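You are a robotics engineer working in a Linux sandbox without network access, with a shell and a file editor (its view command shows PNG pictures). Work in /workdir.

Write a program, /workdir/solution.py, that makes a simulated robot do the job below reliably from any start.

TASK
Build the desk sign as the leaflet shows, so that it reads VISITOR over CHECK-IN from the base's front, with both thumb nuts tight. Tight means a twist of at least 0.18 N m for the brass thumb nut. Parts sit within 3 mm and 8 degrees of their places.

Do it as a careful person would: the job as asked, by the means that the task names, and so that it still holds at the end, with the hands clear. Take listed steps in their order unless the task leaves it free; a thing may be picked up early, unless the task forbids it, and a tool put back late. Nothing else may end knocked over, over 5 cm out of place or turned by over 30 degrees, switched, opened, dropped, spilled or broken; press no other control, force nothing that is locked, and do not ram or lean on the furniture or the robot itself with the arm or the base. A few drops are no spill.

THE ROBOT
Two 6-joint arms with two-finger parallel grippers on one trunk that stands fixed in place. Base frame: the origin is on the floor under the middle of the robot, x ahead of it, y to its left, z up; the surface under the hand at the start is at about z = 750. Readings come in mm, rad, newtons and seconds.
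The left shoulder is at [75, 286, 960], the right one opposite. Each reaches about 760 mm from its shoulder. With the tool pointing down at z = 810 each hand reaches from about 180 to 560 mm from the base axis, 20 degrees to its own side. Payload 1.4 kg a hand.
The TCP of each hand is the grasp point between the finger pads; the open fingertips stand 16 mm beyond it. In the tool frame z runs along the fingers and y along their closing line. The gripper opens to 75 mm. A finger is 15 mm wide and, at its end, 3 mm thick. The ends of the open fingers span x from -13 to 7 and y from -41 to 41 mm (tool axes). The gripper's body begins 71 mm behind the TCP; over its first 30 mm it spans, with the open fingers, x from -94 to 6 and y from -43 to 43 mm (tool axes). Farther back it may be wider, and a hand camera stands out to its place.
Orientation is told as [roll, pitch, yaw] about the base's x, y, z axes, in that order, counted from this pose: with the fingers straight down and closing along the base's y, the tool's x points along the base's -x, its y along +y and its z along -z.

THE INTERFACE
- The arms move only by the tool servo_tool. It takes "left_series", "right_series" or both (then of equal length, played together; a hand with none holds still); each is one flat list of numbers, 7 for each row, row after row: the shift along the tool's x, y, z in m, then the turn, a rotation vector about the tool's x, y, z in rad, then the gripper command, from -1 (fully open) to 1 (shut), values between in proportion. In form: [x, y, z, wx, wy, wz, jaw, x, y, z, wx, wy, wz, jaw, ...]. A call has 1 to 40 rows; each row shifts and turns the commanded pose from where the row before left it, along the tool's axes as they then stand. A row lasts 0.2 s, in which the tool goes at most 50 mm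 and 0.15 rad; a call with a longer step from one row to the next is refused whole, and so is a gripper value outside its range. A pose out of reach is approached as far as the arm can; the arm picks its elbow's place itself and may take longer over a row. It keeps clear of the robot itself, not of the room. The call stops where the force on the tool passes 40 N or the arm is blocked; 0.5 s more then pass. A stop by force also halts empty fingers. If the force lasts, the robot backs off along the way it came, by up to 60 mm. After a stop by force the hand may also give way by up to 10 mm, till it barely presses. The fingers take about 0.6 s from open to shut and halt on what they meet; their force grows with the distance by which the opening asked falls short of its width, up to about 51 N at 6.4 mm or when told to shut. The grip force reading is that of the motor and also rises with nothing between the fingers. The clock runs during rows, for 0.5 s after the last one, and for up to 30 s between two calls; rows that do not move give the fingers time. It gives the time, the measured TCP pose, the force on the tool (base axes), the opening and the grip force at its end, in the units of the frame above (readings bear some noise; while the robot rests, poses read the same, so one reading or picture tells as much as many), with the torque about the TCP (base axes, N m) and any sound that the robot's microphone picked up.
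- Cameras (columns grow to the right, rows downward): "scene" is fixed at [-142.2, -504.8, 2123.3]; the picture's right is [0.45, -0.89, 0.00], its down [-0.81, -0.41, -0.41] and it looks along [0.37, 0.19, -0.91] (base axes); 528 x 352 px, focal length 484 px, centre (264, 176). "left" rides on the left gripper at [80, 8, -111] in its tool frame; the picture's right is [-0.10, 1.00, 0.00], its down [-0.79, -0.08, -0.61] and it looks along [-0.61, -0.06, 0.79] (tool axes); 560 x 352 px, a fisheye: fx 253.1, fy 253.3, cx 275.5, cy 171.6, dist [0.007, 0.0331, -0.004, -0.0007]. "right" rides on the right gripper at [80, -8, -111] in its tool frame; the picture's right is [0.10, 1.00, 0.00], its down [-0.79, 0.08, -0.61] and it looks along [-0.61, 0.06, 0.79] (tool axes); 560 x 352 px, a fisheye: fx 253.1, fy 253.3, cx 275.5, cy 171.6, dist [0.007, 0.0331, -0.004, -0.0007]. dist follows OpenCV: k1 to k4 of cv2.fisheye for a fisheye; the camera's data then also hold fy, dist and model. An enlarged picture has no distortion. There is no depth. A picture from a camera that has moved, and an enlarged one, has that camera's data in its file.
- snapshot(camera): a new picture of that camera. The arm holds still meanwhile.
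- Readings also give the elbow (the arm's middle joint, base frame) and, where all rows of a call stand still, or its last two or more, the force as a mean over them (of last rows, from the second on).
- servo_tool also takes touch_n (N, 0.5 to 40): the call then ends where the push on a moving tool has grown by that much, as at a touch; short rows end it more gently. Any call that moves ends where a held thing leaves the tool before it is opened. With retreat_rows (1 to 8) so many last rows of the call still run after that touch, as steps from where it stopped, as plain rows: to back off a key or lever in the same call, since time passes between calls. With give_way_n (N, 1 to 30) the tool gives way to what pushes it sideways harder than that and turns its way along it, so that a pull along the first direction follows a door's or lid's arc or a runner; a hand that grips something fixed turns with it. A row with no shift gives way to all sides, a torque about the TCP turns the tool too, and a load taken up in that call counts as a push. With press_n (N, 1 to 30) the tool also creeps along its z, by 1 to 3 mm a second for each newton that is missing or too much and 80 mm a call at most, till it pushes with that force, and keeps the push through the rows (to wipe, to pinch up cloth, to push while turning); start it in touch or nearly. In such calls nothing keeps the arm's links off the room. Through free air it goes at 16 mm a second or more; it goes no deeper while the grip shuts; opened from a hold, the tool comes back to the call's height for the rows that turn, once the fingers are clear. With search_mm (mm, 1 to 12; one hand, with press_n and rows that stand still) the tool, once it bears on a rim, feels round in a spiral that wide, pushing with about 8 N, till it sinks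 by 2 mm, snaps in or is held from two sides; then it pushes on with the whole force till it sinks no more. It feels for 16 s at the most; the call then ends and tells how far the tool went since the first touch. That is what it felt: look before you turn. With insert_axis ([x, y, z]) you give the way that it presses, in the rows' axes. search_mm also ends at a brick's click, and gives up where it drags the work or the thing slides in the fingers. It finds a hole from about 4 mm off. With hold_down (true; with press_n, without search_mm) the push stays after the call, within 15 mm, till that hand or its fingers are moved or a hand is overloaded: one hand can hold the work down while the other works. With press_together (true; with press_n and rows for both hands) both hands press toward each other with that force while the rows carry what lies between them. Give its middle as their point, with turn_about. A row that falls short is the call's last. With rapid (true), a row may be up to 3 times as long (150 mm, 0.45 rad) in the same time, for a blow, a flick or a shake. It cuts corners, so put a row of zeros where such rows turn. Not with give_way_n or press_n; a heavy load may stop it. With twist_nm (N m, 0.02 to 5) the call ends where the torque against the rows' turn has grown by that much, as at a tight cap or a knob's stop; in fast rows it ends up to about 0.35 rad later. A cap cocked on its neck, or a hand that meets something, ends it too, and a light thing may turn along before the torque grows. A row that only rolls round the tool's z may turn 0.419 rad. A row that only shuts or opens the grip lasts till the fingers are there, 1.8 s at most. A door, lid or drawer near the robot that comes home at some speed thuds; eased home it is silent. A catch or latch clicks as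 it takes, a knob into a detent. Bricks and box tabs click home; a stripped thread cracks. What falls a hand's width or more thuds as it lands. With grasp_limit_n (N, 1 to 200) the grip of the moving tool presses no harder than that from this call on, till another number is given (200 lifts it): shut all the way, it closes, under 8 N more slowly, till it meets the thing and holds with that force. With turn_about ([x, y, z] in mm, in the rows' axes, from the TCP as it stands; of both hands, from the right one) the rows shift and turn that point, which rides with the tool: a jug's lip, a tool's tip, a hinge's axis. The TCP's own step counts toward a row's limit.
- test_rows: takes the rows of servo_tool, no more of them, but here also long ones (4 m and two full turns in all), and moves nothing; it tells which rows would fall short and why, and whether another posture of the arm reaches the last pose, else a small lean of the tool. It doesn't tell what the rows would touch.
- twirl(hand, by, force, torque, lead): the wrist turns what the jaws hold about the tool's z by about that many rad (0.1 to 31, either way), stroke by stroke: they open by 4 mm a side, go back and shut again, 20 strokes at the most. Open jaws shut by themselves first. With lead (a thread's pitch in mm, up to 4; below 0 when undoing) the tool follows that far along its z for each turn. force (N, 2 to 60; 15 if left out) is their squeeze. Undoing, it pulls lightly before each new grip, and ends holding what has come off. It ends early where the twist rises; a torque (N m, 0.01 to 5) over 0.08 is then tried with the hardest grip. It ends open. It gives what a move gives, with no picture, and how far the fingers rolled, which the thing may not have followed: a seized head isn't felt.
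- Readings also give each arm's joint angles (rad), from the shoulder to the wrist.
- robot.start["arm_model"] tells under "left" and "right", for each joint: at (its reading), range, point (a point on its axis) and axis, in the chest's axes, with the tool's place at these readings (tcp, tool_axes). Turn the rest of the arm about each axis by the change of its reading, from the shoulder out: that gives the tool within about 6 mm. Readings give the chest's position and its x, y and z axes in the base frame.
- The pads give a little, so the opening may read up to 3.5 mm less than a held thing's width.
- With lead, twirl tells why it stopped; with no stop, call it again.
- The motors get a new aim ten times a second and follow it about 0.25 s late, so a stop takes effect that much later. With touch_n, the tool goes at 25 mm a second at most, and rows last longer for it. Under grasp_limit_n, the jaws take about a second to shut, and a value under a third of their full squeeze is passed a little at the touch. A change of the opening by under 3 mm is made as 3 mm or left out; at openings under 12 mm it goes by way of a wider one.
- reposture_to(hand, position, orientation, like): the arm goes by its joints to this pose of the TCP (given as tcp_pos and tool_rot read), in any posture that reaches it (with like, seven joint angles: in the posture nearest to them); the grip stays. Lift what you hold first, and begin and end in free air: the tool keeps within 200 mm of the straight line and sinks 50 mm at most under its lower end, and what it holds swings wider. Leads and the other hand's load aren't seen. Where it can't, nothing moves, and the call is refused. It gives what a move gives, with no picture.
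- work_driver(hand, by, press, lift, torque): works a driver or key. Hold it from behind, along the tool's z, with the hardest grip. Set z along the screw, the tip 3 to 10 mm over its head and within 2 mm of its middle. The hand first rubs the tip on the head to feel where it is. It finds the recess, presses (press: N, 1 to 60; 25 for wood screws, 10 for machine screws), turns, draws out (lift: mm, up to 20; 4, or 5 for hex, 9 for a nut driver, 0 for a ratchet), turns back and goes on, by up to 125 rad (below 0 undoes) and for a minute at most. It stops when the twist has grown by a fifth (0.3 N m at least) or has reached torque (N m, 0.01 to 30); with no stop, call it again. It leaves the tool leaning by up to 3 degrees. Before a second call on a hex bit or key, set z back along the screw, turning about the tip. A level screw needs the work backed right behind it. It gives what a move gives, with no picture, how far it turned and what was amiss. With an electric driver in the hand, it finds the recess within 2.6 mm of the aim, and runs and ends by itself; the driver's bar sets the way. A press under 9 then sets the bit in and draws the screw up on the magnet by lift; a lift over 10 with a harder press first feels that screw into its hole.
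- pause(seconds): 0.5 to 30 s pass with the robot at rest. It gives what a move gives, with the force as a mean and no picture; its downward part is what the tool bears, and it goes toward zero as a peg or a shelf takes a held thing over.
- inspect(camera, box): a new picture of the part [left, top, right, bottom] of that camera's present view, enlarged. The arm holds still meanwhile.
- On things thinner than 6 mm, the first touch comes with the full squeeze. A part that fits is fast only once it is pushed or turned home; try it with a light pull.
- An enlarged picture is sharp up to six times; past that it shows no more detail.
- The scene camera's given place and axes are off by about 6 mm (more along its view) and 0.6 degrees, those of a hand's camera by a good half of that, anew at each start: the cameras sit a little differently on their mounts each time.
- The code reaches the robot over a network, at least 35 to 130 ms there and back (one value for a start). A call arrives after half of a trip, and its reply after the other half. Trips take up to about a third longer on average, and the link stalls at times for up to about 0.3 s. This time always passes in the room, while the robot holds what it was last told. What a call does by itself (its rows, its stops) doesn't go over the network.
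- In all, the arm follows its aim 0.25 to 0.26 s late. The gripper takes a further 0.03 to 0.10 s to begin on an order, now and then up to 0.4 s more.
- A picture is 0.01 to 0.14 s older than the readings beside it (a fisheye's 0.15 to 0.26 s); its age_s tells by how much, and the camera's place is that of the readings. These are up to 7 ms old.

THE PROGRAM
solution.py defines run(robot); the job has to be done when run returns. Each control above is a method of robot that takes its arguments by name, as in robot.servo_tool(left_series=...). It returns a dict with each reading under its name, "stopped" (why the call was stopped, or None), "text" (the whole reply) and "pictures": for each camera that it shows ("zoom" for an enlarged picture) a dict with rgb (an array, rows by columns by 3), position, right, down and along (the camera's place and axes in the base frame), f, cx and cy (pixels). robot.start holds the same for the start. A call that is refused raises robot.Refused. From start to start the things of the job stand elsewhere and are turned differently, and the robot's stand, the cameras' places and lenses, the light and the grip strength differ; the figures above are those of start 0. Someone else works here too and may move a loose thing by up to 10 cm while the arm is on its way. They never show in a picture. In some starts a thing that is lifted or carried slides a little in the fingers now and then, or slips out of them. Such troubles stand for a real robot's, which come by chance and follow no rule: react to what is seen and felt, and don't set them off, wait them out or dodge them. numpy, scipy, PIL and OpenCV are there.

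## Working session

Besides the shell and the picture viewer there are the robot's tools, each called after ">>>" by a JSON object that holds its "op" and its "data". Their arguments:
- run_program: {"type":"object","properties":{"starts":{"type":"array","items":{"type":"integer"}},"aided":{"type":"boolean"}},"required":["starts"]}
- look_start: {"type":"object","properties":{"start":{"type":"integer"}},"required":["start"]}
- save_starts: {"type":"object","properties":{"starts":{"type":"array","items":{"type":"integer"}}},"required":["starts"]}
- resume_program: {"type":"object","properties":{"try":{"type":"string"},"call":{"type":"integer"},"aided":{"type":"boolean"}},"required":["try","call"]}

Start 0 reads:
t: 0.0
left_tcp_pos: [264.2, 71.2, 997.8]
left_tool_rot: [0.002, -0.003, -0.01]
left_wrist_force: [0.4, 0.6, 0.4]
left_moment: [0.02, 0.0, -0.05]
left_finger_gap: 75.0
left_grasp_force: 0.1
left_joint angles: [0.747, 0.253, 0.0, 1.468, 1.419, 1.574, 0.737]
left_elbow: [123.2, 241.0, 1216.0]
right_tcp_pos: [251.2, -474.9, 971.0]
right_tool_rot: [-0.004, 0.01, -0.009]
right_wrist_force: [0.3, -0.8, 0.4]
right_moment: [-0.05, 0.02, -0.03]
right_finger_gap: 75.0
right_grasp_force: 0.1
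right_joint angles: [-0.635, 0.086, 0.0, 1.775, 1.288, 1.58, -0.627]
right_elbow: [94.0, -325.1, 1223.1]
chest position: [0.2, -0.0, 960.0]
chest axes: [[1.0, -0.0002, 0.0], [0.0002, 1.0, 0.0], [0.0, 0.0, 1.0]]
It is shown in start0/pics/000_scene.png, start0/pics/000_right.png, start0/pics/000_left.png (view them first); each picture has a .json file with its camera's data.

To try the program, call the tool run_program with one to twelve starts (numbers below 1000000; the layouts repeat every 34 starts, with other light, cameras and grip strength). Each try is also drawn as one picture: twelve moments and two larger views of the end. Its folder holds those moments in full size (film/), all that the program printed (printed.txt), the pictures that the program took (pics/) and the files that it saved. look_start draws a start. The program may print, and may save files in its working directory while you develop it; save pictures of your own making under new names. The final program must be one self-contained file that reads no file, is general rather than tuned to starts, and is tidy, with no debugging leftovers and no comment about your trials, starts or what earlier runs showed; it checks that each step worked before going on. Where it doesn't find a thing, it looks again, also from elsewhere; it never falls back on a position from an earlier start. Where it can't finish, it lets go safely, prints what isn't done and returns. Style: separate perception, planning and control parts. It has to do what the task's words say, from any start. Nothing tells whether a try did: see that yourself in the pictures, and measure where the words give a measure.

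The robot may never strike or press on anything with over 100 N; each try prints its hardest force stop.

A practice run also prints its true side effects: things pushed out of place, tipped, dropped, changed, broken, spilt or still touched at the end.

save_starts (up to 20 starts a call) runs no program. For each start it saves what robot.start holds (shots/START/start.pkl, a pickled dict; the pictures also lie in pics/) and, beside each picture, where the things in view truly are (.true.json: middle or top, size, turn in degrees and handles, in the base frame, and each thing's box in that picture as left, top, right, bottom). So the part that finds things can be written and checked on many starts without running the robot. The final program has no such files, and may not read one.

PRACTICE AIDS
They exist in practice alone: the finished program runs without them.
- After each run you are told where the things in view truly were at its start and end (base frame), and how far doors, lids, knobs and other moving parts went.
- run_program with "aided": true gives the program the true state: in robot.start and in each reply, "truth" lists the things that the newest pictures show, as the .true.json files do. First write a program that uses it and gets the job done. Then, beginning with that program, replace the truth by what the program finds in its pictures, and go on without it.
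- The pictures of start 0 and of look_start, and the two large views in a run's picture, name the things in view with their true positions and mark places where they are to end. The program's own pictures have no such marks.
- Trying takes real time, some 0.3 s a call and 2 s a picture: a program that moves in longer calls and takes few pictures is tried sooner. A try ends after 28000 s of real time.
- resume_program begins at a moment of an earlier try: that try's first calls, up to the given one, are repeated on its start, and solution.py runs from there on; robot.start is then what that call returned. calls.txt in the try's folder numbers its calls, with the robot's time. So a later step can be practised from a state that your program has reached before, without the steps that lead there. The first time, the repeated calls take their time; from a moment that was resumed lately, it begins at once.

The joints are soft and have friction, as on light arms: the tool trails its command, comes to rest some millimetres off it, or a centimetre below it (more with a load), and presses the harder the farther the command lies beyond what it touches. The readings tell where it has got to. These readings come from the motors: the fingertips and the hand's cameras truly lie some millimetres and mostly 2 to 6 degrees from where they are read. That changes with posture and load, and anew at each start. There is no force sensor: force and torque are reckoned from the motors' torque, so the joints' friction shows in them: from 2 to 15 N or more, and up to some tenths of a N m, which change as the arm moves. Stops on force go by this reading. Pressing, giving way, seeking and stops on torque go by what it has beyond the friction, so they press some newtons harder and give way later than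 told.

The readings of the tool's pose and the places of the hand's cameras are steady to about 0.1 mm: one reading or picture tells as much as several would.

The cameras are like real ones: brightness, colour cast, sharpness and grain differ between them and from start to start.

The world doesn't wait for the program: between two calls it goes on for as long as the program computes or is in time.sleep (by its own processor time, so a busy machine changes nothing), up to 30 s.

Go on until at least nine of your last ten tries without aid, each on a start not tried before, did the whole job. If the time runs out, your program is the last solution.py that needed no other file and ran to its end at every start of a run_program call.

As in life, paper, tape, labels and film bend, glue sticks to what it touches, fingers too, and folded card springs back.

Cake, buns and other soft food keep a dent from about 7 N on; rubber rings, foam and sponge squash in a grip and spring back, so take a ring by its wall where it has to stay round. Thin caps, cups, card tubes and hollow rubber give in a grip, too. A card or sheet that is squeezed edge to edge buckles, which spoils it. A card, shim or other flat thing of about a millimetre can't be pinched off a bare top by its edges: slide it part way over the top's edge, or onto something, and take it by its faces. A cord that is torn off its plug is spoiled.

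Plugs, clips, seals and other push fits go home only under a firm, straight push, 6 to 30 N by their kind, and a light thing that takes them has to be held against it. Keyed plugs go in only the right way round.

```bash
cd /workdir; ls -laR . | head -50; cat start0/pics/*.json
```

```text
.:
total 16
drwxr-xr-x  4 agent agent 4096 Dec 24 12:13 .
drwxr-xr-x 22 root  root  4096 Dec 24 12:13 ..
drwxr-xr-x  2 agent agent 4096 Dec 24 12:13 pics
drwxr-xr-x  3 agent agent 4096 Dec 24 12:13 start0

./pics:
total 8
drwxr-xr-x 2 agent agent 4096 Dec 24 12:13 .
drwxr-xr-x 4 agent agent 4096 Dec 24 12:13 ..

./start0:
total 12
drwxr-xr-x 3 agent agent 4096 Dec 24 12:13 .
drwxr-xr-x 4 agent agent 4096 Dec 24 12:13 ..
drwxr-xr-x 2 agent agent 4096 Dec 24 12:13 pics

./start0/pics:
total 816
drwxr-xr-x 2 agent agent   4096 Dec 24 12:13 .
drwxr-xr-x 3 agent agent   4096 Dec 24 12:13 ..
-rw-r--r-- 1 agent agent    267 Jan  1  1970 000_left.json
-rw-r--r-- 1 agent agent 287774 Jan  1  1970 000_left.png
-rw-r--r-- 1 agent agent    272 Jan  1  1970 000_right.json
-rw-r--r-- 1 agent agent 239618 Jan  1  1970 000_right.png
-rw-r--r-- 1 agent agent    196 Jan  1  1970 000_scene.json
-rw-r--r-- 1 agent agent 278686 Jan  1  1970 000_scene.png
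{"position": [184.1, 80.7, 1109.0], "right": [0.1082, 0.9942, 0.001], "down": [0.784, -0.086, 0.6147], "along": [0.6113, -0.0657, -0.7887], "f": 253.1, "cx": 275.5, "cy": 171.6, "fy": 253.3, "dist": [0.007, 0.0331, -0.004, -0.0007], "model": "fisheye", "age_s": 0.21}{"position": [172.3, -481.5, 1082.4], "right": [-0.0891, 0.996, -0.0033], "down": [0.7943, 0.0731, 0.6032], "along": [0.6011, 0.0511, -0.7976], "f": 253.1, "cx": 275.5, "cy": 171.6, "fy": 253.3, "dist": [0.007, 0.0331, -0.004, -0.0007], "model": "fisheye", "age_s": 0.178}{"position": [-142.2, -504.8, 2123.3], "right": [0.4534, -0.8913, 0.0], "down": [-0.8129, -0.4136, -0.41], "along": [0.3655, 0.1859, -0.9121], "f": 483.6, "cx": 264.0, "cy": 176.0, "age_s": 0.037}
```

View /workdir/start0/pics/000_scene.png

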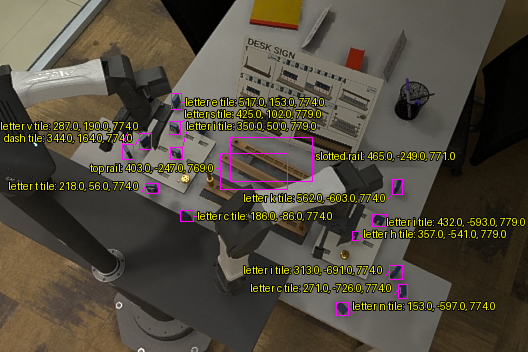

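View /workdir/start0/pics/000_right.png

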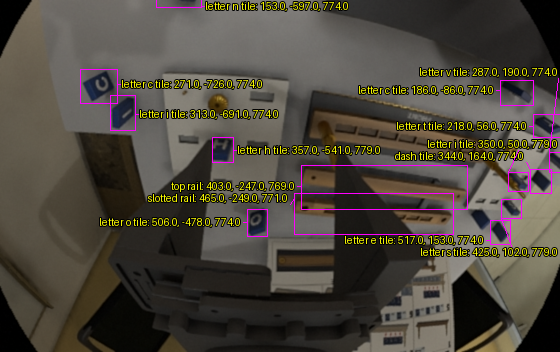

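View /workdir/start0/pics/000_left.png

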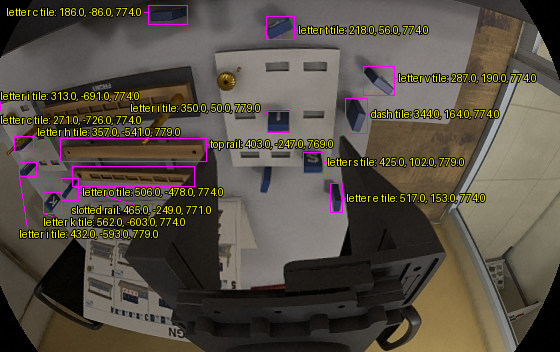

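>>> {"op": "save_starts", "data": {"starts": [0,1,2,3,4,5,6,7,8,9,10,11,12,13,14,15,16,17,18,19]}}

```text
shots/0: start.pkl, pics/000_scene.true.json, pics/000_right.true.json, pics/000_left.true.json
shots/1: start.pkl, pics/000_scene.true.json, pics/000_right.true.json, pics/000_left.true.json
shots/2: start.pkl, pics/000_scene.true.json, pics/000_right.true.json, pics/000_left.true.json
shots/3: start.pkl, pics/000_scene.true.json, pics/000_right.true.json, pics/000_left.true.json
shots/4: start.pkl, pics/000_scene.true.json, pics/000_right.true.json, pics/000_left.true.json
shots/5: start.pkl, pics/000_scene.true.json, pics/000_right.true.json, pics/000_left.true.json
shots/6: start.pkl, pics/000_scene.true.json, pics/000_right.true.json, pics/000_left.true.json
shots/7: start.pkl, pics/000_scene.true.json, pics/000_right.true.json, pics/000_left.true.json
shots/8: start.pkl, pics/000_scene.true.json, pics/000_right.true.json, pics/000_left.true.json
shots/9: start.pkl, pics/000_scene.true.json, pics/000_right.true.json, pics/000_left.true.json
shots/10: start.pkl, pics/000_scene.true.json, pics/000_right.true.json, pics/000_left.true.json
shots/11: start.pkl, pics/000_scene.true.json, pics/000_right.true.json, pics/000_left.true.json
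shots/12: start.pkl, pics/000_scene.true.json, pics/000_right.true.json, pics/000_left.true.json
shots/13: start.pkl, pics/000_scene.true.json, pics/000_right.true.json, pics/000_left.true.json
shots/14: start.pkl, pics/000_scene.true.json, pics/000_right.true.json, pics/000_left.true.json
shots/15: start.pkl, pics/000_scene.true.json, pics/000_right.true.json, pics/000_left.true.json
shots/16: start.pkl, pics/000_scene.true.json, pics/000_right.true.json, pics/000_left.true.json
shots/17: start.pkl, pics/000_scene.true.json, pics/000_right.true.json, pics/000_left.true.json
shots/18: start.pkl, pics/000_scene.true.json, pics/000_right.true.json, pics/000_left.true.json
shots/19: start.pkl, pics/000_scene.true.json, pics/000_right.true.json, pics/000_left.true.json
```

```bash
cd /workdir; nproc; free -g; python3 -V; python3 -c "import cv2,numpy,scipy,PIL;print(cv2.__version__,numpy.__version__,scipy.__version__,PIL.__version__)"; pip list 2>/dev/null | head -60; ls -R shots | head -30
```

```text
2
               total        used        free      shared  buff/cache   available
Mem:               3           0           3           0           0           3
Swap:              0           0           0
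Python 3.13.15
4.12.0 2.3.5 1.16.1 12.3.0
shots:
0
1
10
11
12
13
14
15
16
17
18
19
2
3
4
5
6
7
8
9

shots/0:
pics
start.pkl

shots/0/pics:
000_left.json
000_left.png
000_left.true.json
```

```bash
cd /workdir; cat shots/0/pics/000_scene.true.json; echo; python3 -c "
import pickle
d=pickle.load(open('shots/0/start.pkl','rb'))
for k,v in d.items():
    if k=='pictures':
        for c,p in v.items(): print(c,{a:(b if a!='rgb' else b.shape) for a,b in p.items()})
    else: print(k,repr(v))
"
```

```text
{"time_s": 0.0, "things": [{"name": "slotted rail", "centre": [465.0, -249.0, 771.0], "size": [336.0, 28.0, 14.0], "yaw": -92.0, "tilt": 0, "foot_top_z": [764.0, 778.0], "box": [230, 137, 312, 181]}, {"name": "top rail", "centre": [403.0, -247.0, 769.0], "size": [336.0, 28.0, 10.0], "yaw": -92.0, "tilt": 0, "foot_top_z": [764.0, 774.0], "box": [220, 153, 287, 189]}, {"name": "letter c tile", "centre": [186.0, -86.0, 774.0], "size": [30.0, 13.0, 48.0], "yaw": 82.0, "tilt": 0, "foot_top_z": [750.0, 798.0], "box": [180, 210, 193, 221]}, {"name": "letter h tile", "centre": [357.0, -541.0, 779.0], "size": [30.0, 13.0, 48.0], "yaw": -90.0, "tilt": 0, "foot_top_z": [755.0, 803.0], "box": [352, 231, 359, 240]}, {"name": "letter e tile", "centre": [517.0, 153.0, 774.0], "size": [30.0, 13.0, 48.0], "yaw": -179.0, "tilt": 0, "foot_top_z": [750.0, 798.0], "box": [171, 93, 181, 109]}, {"name": "letter c tile", "centre": [271.0, -726.0, 774.0], "size": [30.0, 13.0, 48.0], "yaw": -159.0, "tilt": 0, "foot_top_z": [750.0, 798.0], "box": [398, 284, 407, 298]}, {"name": "letter k tile", "centre": [562.0, -603.0, 774.0], "size": [30.0, 13.0, 48.0], "yaw": -175.0, "tilt": 0, "foot_top_z": [750.0, 798.0], "box": [392, 179, 402, 194]}, {"name": "dash tile", "centre": [344.0, 164.0, 774.0], "size":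 [30.0, 13.0, 48.0], "yaw": 169.0, "tilt": 0, "foot_top_z": [750.0, 798.0], "box": [139, 133, 151, 149]}, {"name": "letter i tile", "centre": [350.0, 50.0, 779.0], "size": [30.0, 13.0, 48.0], "yaw": -90.0, "tilt": 0, "foot_top_z": [755.0, 803.0], "box": [170, 147, 182, 159]}, {"name": "letter n tile", "centre": [153.0, -597.0, 774.0], "size": [30.0, 13.0, 48.0], "yaw": 66.0, "tilt": 0, "foot_top_z": [750.0, 798.0], "box": [336, 302, 348, 315]}, {"name": "letter v tile", "centre": [287.0, 190.0, 774.0], "size": [30.0, 13.0, 48.0], "yaw": -121.0, "tilt": 0, "foot_top_z": [750.0, 798.0], "box": [122, 144, 133, 159]}, {"name": "letter i tile", "centre": [432.0, -593.0, 779.0], "size": [30.0, 13.0, 48.0], "yaw": -90.0, "tilt": 0, "foot_top_z": [755.0, 803.0], "box": [372, 214, 386, 226]}, {"name": "letter s tile", "centre": [425.0, 102.0, 779.0], "size": [30.0, 13.0, 48.0], "yaw": -90.0, "tilt": 0, "foot_top_z": [755.0, 803.0], "box": [169, 121, 180, 134]}, {"name": "letter i tile", "centre": [313.0, -691.0, 774.0], "size": [30.0, 13.0, 48.0], "yaw": 169.0, "tilt": 0, "foot_top_z": [750.0, 798.0], "box": [389, 265, 402, 279]}, {"name": "letter t tile", "centre": [218.0, 56.0, 774.0], "size": [30.0, 13.0, 48.0], "yaw": -65.0, "tilt": 0, "foot_top_z": [750.0, 798.0], "box": [145, 183, 158, 193]}, {"name": "letter o tile", "centre": [506.0, -478.0, 774.0], "size": [30.0, 13.0, 48.0], "yaw": -56.0, "tilt": 0, "foot_top_z": [750.0, 798.0]}]}
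stopped None
text 't: 0.0\nleft_tcp_pos: [264.2, 71.2, 997.8]\nleft_tool_rot: [0.002, -0.003, -0.01]\nleft_wrist_force: [0.4, 0.6, 0.4]\nleft_moment: [0.02, 0.0, -0.05]\nleft_finger_gap: 75.0\nleft_grasp_force: 0.1\nleft_joint angles: [0.747, 0.253, 0.0, 1.468, 1.419, 1.574, 0.737]\nleft_elbow: [123.2, 241.0, 1216.0]\nright_tcp_pos: [251.2, -474.9, 971.0]\nright_tool_rot: [-0.004, 0.01, -0.009]\nright_wrist_force: [0.3, -0.8, 0.4]\nright_moment: [-0.05, 0.02, -0.03]\nright_finger_gap: 75.0\nright_grasp_force: 0.1\nright_joint angles: [-0.635, 0.086, 0.0, 1.775, 1.288, 1.58, -0.627]\nright_elbow: [94.0, -325.1, 1223.1]\nchest position: [0.2, -0.0, 960.0]\nchest axes: [[1.0, -0.0002, 0.0], [0.0002, 1.0, 0.0], [0.0, 0.0, 1.0]]'
t 0.0
left_tcp_pos [264.2, 71.2, 997.8]
left_tool_rot [0.002, -0.003, -0.01]
left_wrist_force [0.4, 0.6, 0.4]
left_moment [0.02, 0.0, -0.05]
left_finger_gap 75.0
left_grasp_force 0.1
left_joint angles [0.747, 0.253, 0.0, 1.468, 1.419, 1.574, 0.737]
left_elbow [123.2, 241.0, 1216.0]
right_tcp_pos [251.2, -474.9, 971.0]
right_tool_rot [-0.004, 0.01, -0.009]
right_wrist_force [0.3, -0.8, 0.4]
right_moment [-0.05, 0.02, -0.03]
right_finger_gap 75.0
right_grasp_force 0.1
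right_joint angles [-0.635, 0.086, 0.0, 1.775, 1.288, 1.58, -0.627]
right_elbow [94.0, -325.1, 1223.1]
chest position [0.2, -0.0, 960.0]
chest axes [[1.0, -0.0002, 0.0], [0.0002, 1.0, 0.0], [0.0, 0.0, 1.0]]
scene {'position': array([-142.2, -504.8, 2123.3]), 'right': array([ 0.4534, -0.8913,  0.    ]), 'down': array([-0.8129, -0.4136, -0.41  ]), 'along': array([ 0.3655,  0.1859, -0.9121]), 'f': 483.6, 'cx': 264.0, 'cy': 176.0, 'age_s': 0.037, 'rgb': (352, 528, 3)}
right {'position': array([ 172.3, -481.5, 1082.4]), 'right': array([-0.0891,  0.996 , -0.0033]), 'down': array([0.7943, 0.0731, 0.6032]), 'along': array([ 0.6011,  0.0511, -0.7976]), 'f': 253.1, 'cx': 275.5, 'cy': 171.6, 'fy': 253.3, 'dist': array([ 0.007 ,  0.0331, -0.004 , -0.0007]), 'model': 'fisheye', 'age_s': 0.178, 'rgb': (352, 560, 3)}
left {'position': array([ 184.1,   80.7, 1109. ]), 'right': array([0.1082, 0.9942, 0.001 ]), 'down': array([ 0.784 , -0.086 ,  0.6147]), 'along': array([ 0.6113, -0.0657, -0.7887]), 'f': 253.1, 'cx': 275.5, 'cy': 171.6, 'fy': 253.3, 'dist': array([ 0.007 ,  0.0331, -0.004 , -0.0007]), 'model': 'fisheye', 'age_s': 0.21, 'rgb': (352, 560, 3)}
arm_model {'left': {'at': [0.74718, 0.25307, 0.0, 1.46817, 1.41843, 1.57429, 0.73688], 'range': [[-2.58309, 3.01942], [-1.53589, 2.05949], [0.0, 0.0], [0.03491, 3.05433], [-1.53589, 1.53589], [0.03491, 3.10669], [-2.05949, 2.05949]], 'point': [[60.0, 300.0, -40.9], [74.7, 286.4, 0.0], [74.7, 286.4, 0.0], [123.1, 241.5, 255.6], [307.5, 70.8, 278.2], [336.6, 43.8, 204.3], [307.7, 70.7, 168.9]], 'axis': [[0.0, 0.0, -1.0], [0.6795, 0.7337, 0.0], [0.0, 0.0, 0.0], [0.6795, 0.7337, 0.0], [0.6795, 0.7337, 0.0], [0.7337, -0.6795, 0.002], [-0.0038, -0.0012, 1.0]], 'slides': [False, False, False, False, False, False, False], 'tcp': [264.2, 71.3, 37.7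], 'tool_axes': [[-0.9999, 0.0102, -0.0038], [0.0102, 0.9999, 0.0013], [0.0038, 0.0012, -1.0]]}, 'right': {'at': [-0.63495, 0.08604, 0.0, 1.77413, 1.2877, 1.57987, -0.62675], 'range': [[-2.58309, 3.01942], [-1.53589, 2.05949], [0.0, 0.0], [0.03491, 3.05433], [-1.53589, 1.53589], [0.03491, 3.10669], [-2.05949, 2.05949]], 'point': [[60.0, -300.0, -40.9], [76.1, -311.8, 0.0], [76.1, -311.8, 0.0], [94.4, -325.3, 263.0], [297.2, -474.7, 250.6], [328.6, -497.9, 176.4], [296.4, -474.6, 141.3]], 'axis': [[0.0, 0.0, 1.0], [0.5932, 0.8051, 0.0], [0.0, 0.0, 0.0], [0.5932, 0.8051, 0.0], [0.5932, 0.8051, 0.0], [-0.8051, 0.5932, 0.0063], [-0.0104, -0.0035, -0.9999]], 'slides': [False, False, False, False, False, False, False], 'tcp': [251.1, -474.7, 10.8], 'tool_axes': [[-0.9999, 0.0082, 0.0104], [0.0082, 1.0, -0.0036], [-0.0104, -0.0035, -0.9999]]}}
```

>>> {"op": "save_starts", "data": {"starts": [20,21,22,23,24,25,26,27,28,29,30,31,32,33]}}

```text
shots/20: start.pkl, pics/000_scene.true.json, pics/000_right.true.json, pics/000_left.true.json
shots/21: start.pkl, pics/000_scene.true.json, pics/000_right.true.json, pics/000_left.true.json
shots/22: start.pkl, pics/000_scene.true.json, pics/000_right.true.json, pics/000_left.true.json
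shots/23: start.pkl, pics/000_scene.true.json, pics/000_right.true.json, pics/000_left.true.json
shots/24: start.pkl, pics/000_scene.true.json, pics/000_right.true.json, pics/000_left.true.json
shots/25: start.pkl, pics/000_scene.true.json, pics/000_right.true.json, pics/000_left.true.json
shots/26: start.pkl, pics/000_scene.true.json, pics/000_right.true.json, pics/000_left.true.json
shots/27: start.pkl, pics/000_scene.true.json, pics/000_right.true.json, pics/000_left.true.json
shots/28: start.pkl, pics/000_scene.true.json, pics/000_right.true.json, pics/000_left.true.json
shots/29: start.pkl, pics/000_scene.true.json, pics/000_right.true.json, pics/000_left.true.json
shots/30: start.pkl, pics/000_scene.true.json, pics/000_right.true.json, pics/000_left.true.json
shots/31: start.pkl, pics/000_scene.true.json, pics/000_right.true.json, pics/000_left.true.json
shots/32: start.pkl, pics/000_scene.true.json, pics/000_right.true.json, pics/000_left.true.json
shots/33: start.pkl, pics/000_scene.true.json, pics/000_right.true.json, pics/000_left.true.json
```

```bash
cd /workdir; mkdir -p v; cat > mont.py <<'EOF'
import sys,cv2,numpy as np
def mont(files,out,cols=2,scale=1.0):
    ims=[cv2.imread(f) if isinstance(f,str) else f for f in files]
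    if scale!=1: ims=[cv2.resize(i,None,fx=scale,fy=scale,interpolation=cv2.INTER_CUBIC) for i in ims]
    h=max(i.shape[0] for i in ims); w=max(i.shape[1] for i in ims)
    rows=(len(ims)+cols-1)//cols
    M=np.zeros((rows*h,cols*w,3),np.uint8)
    for k,i in enumerate(ims):
        M[k//cols*h:k//cols*h+i.shape[0],k%cols*w:k%cols*w+i.shape[1]]=i
    cv2.imwrite(out,M)
if __name__=='__main__':
    mont(sys.argv[4:],sys.argv[1],int(sys.argv[2]),float(sys.argv[3]))
EOF
python3 mont.py v/a.png 1 3 shots/0/pics/000_scene.png
python3 mont.py v/b.png 3 1 $(for i in 1 2 3 4 5 6 7 8 9 10 11 12; do echo shots/$i/pics/000_scene.png; done)
cat > solution.py <<'EOF'
import numpy as np
def run(robot):
    r = robot.inspect(camera="scene", box=[230,30,400,150])
    print(r["text"]); print({k:v for k,v in r["pictures"]["zoom"].items() if k!="rgb"}, r["pictures"]["zoom"]["rgb"].shape)
    r = robot.inspect(camera="scene", box=[235,35,323,94])
    r = robot.inspect(camera="scene", box=[305,45,393,104])
    r = robot.inspect(camera="scene", box=[235,75,323,134])
    r = robot.inspect(camera="scene", box=[300,90,388,149])
    r = robot.inspect(camera="scene", box=[190,130,330,250])
    r = robot.inspect(camera="left", box=[200,40,350,180])
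    r = robot.inspect(camera="right", box=[280,80,420,200])
    print(r["text"]); print({k:v for k,v in r["pictures"]["zoom"].items() if k!="rgb"}, r["pictures"]["zoom"]["rgb"].shape)
    print(dir(robot))
EOF
```

```text
(no output)
```

>>> {"op": "run_program", "data": {"starts": [0], "aided": true}}

```text
start 0: the program ran to its end; ended at 0 s after 8 calls; force stops 0; side effects: none; picture: runs/003_start0/film.png
truly, at the start (base frame, mm): slotted rail middle [465.0, -249.0, 771.0], turned -92.0 degrees; top rail middle [403.0, -247.0, 769.0], turned -92.0 degrees; letter c tile middle [186.0, -86.0, 774.0], turned 82.0 degrees; letter h tile middle [357.0, -541.0, 779.0], turned -90.0 degrees; letter e tile middle [517.0, 153.0, 774.0], turned -179.0 degrees; letter c tile middle [271.0, -726.0, 774.0], turned -159.0 degrees; letter k tile middle [562.0, -603.0, 774.0], turned -175.0 degrees; dash tile middle [344.0, 164.0, 774.0], turned 169.0 degrees; letter i tile middle [350.0, 50.0, 779.0], turned -90.0 degrees; letter n tile middle [153.0, -597.0, 774.0], turned 66.0 degrees; letter v tile middle [287.0, 190.0, 774.0], turned -121.0 degrees; letter i tile middle [432.0, -593.0, 779.0], turned -90.0 degrees; letter s tile middle [425.0, 102.0, 779.0], turned -90.0 degrees; letter i tile middle [313.0, -691.0, 774.0], turned 169.0 degrees; letter t tile middle [218.0, 56.0, 774.0], turned -65.0 degrees; letter o tile middle [506.0, -478.0, 774.0], turned -56.0 degrees
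truly, at the end (base frame, mm): slotted rail middle [465.0, -249.0, 771.0], turned -92.0 degrees; top rail middle [403.0, -247.0, 769.0], turned -92.0 degrees; letter c tile middle [186.0, -86.0, 774.0], turned 82.0 degrees; letter h tile middle [357.0, -541.0, 779.0], turned -90.0 degrees; letter e tile middle [517.0, 153.0, 774.0], turned -179.0 degrees; letter c tile middle [271.0, -726.0, 774.0], turned -159.0 degrees; letter k tile middle [562.0, -603.0, 774.0], turned -175.0 degrees; dash tile middle [344.0, 164.0, 774.0], turned 169.0 degrees; letter i tile middle [350.0, 50.0, 779.0], turned -90.0 degrees; letter n tile middle [153.0, -597.0, 774.0], turned 66.0 degrees; letter v tile middle [287.0, 190.0, 774.0], turned -121.0 degrees; letter i tile middle [432.0, -593.0, 779.0], turned -90.0 degrees; letter s tile middle [425.0, 102.0, 779.0], turned -90.0 degrees; letter i tile middle [313.0, -691.0, 774.0], turned 169.0 degrees; letter t tile middle [218.0, 56.0, 774.0], turned -65.0 degrees; letter o tile middle [506.0, -478.0, 774.0], turned -56.0 degrees
2.93 times; it has an f, cx and cy of its own
{'position': array([-142.2, -504.8, 2123.3]), 'right': array([ 0.4534, -0.8913,  0.    ]), 'down': array([-0.8129, -0.4136, -0.41  ]), 'along': array([ 0.3655,  0.1859, -0.9121]), 'f': 1418.4, 'cx': 114.4, 'cy': 428.3, 'age_s': 0.044} (352, 528, 3)
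3.40 times; it has an f, cx and cy of its own
{'position': array([ 172.5, -481.4, 1082.4]), 'right': array([-0.0898,  0.996 , -0.0034]), 'down': array([0.7943, 0.0737, 0.6031]), 'along': array([ 0.6009,  0.0515, -0.7977]), 'f': 860.6, 'cx': -15.4, 'cy': 407.9, 'age_s': 0.174} (560, 560, 3)
['Refused', '__class__', '__delattr__', '__dict__', '__dir__', '__doc__', '__eq__', '__firstlineno__', '__format__', '__ge__', '__getattr__', '__getattribute__', '__getstate__', '__gt__', '__hash__', '__init__', '__init_subclass__', '__le__', '__lt__', '__module__', '__ne__', '__new__', '__reduce__', '__reduce_ex__', '__repr__', '__setattr__', '__sizeof__', '__static_attributes__', '__str__', '__subclasshook__', '__weakref__', '_answer', '_n', 'start']
```

View /workdir/v/a.png

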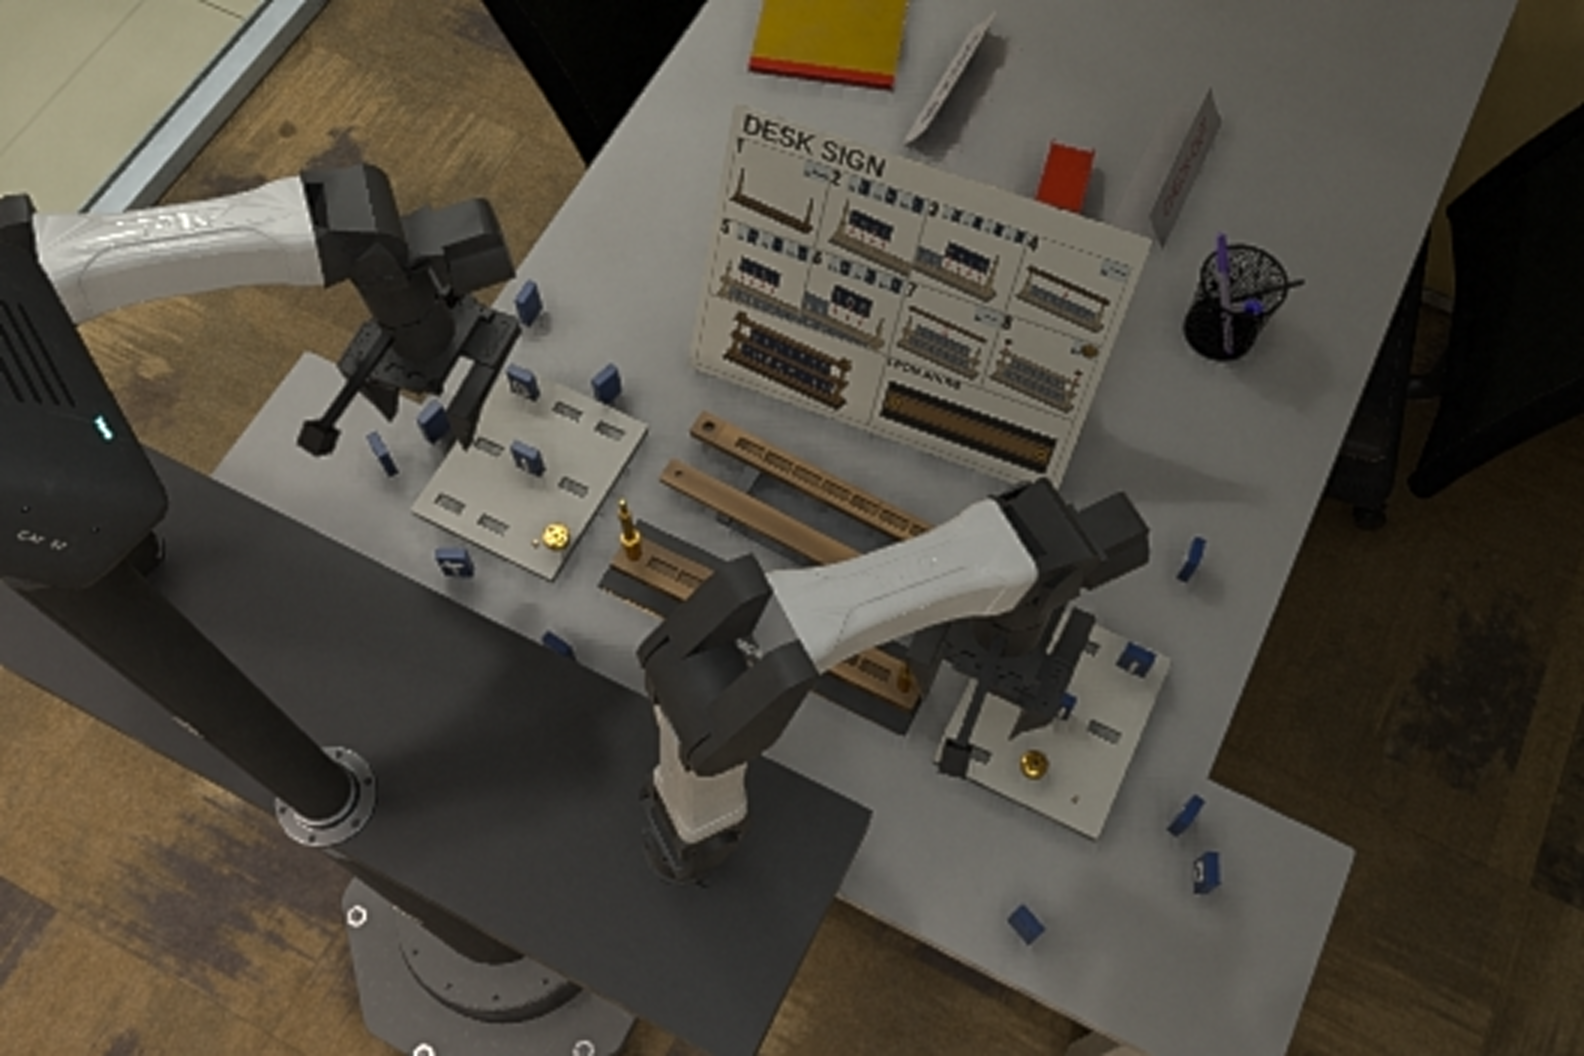

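View /workdir/v/b.png

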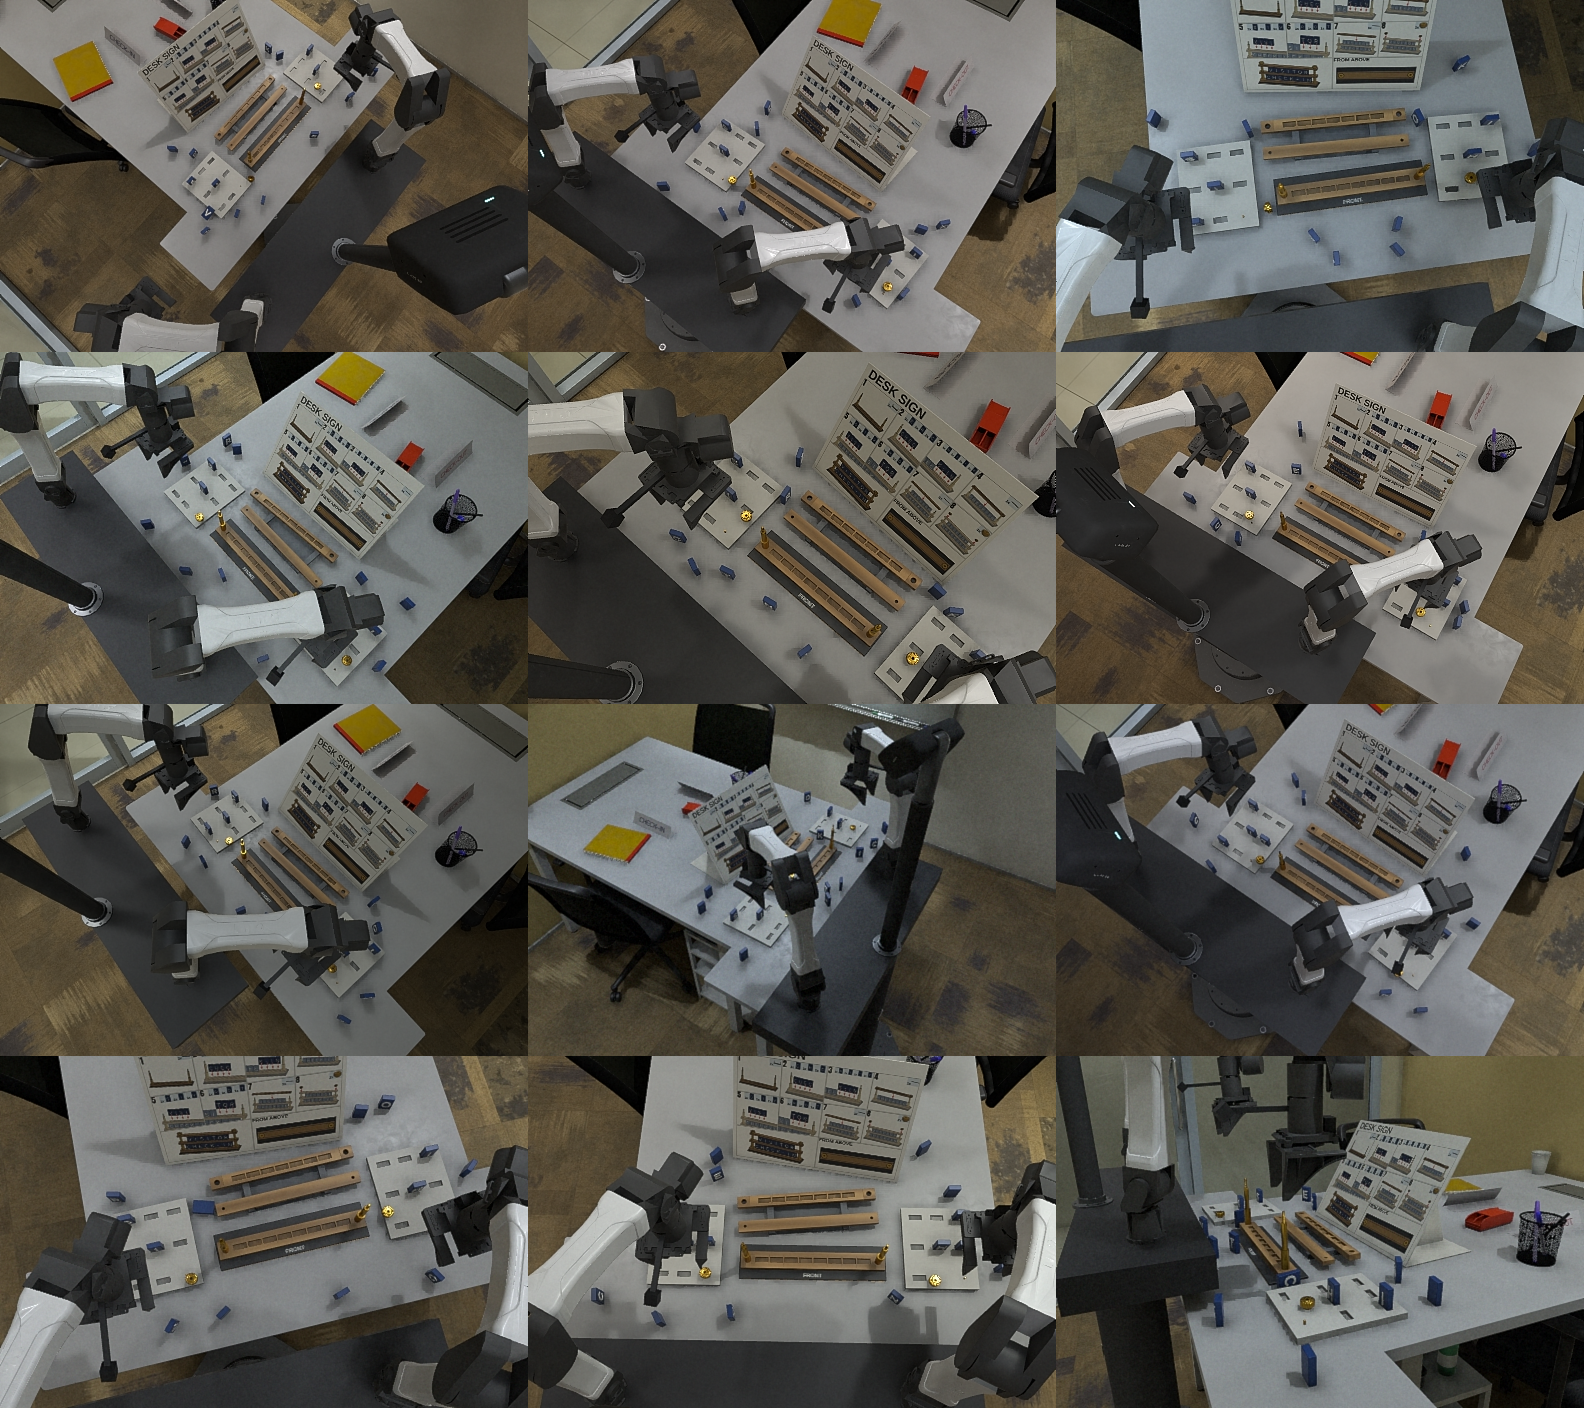

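```bash
cd /workdir; ls -R runs/003_start0 | head -60; cat runs/003_start0/calls.txt; python3 mont.py v/a.png 2 1.5 runs/003_start0/pics/00[2-5]*.png; python3 mont.py v/b.png 2 1.4 runs/003_start0/pics/00[1678]*.png
```

```text
runs/003_start0:
calls.txt
film
film.png
pics
printed.txt
solution.py

runs/003_start0/film:
00_0s.png
01_0s.png
02_0s.png
03_0s.png
04_0s.png
05_0s.png
06_0s.png
07_0s.png
08_0s.png
09_0s.png
10_0s.png
11_0s.png

runs/003_start0/pics:
000_left.json
000_left.png
000_right.json
000_right.png
000_scene.json
000_scene.png
001_zoom.json
001_zoom.png
002_zoom.json
002_zoom.png
003_zoom.json
003_zoom.png
004_zoom.json
004_zoom.png
005_zoom.json
005_zoom.png
006_zoom.json
006_zoom.png
007_zoom.json
007_zoom.png
008_zoom.json
008_zoom.png
1 0.0 s inspect
2 0.1 s inspect
3 0.1 s inspect
4 0.2 s inspect
5 0.2 s inspect
6 0.3 s inspect
7 0.4 s inspect
8 0.4 s inspect
```

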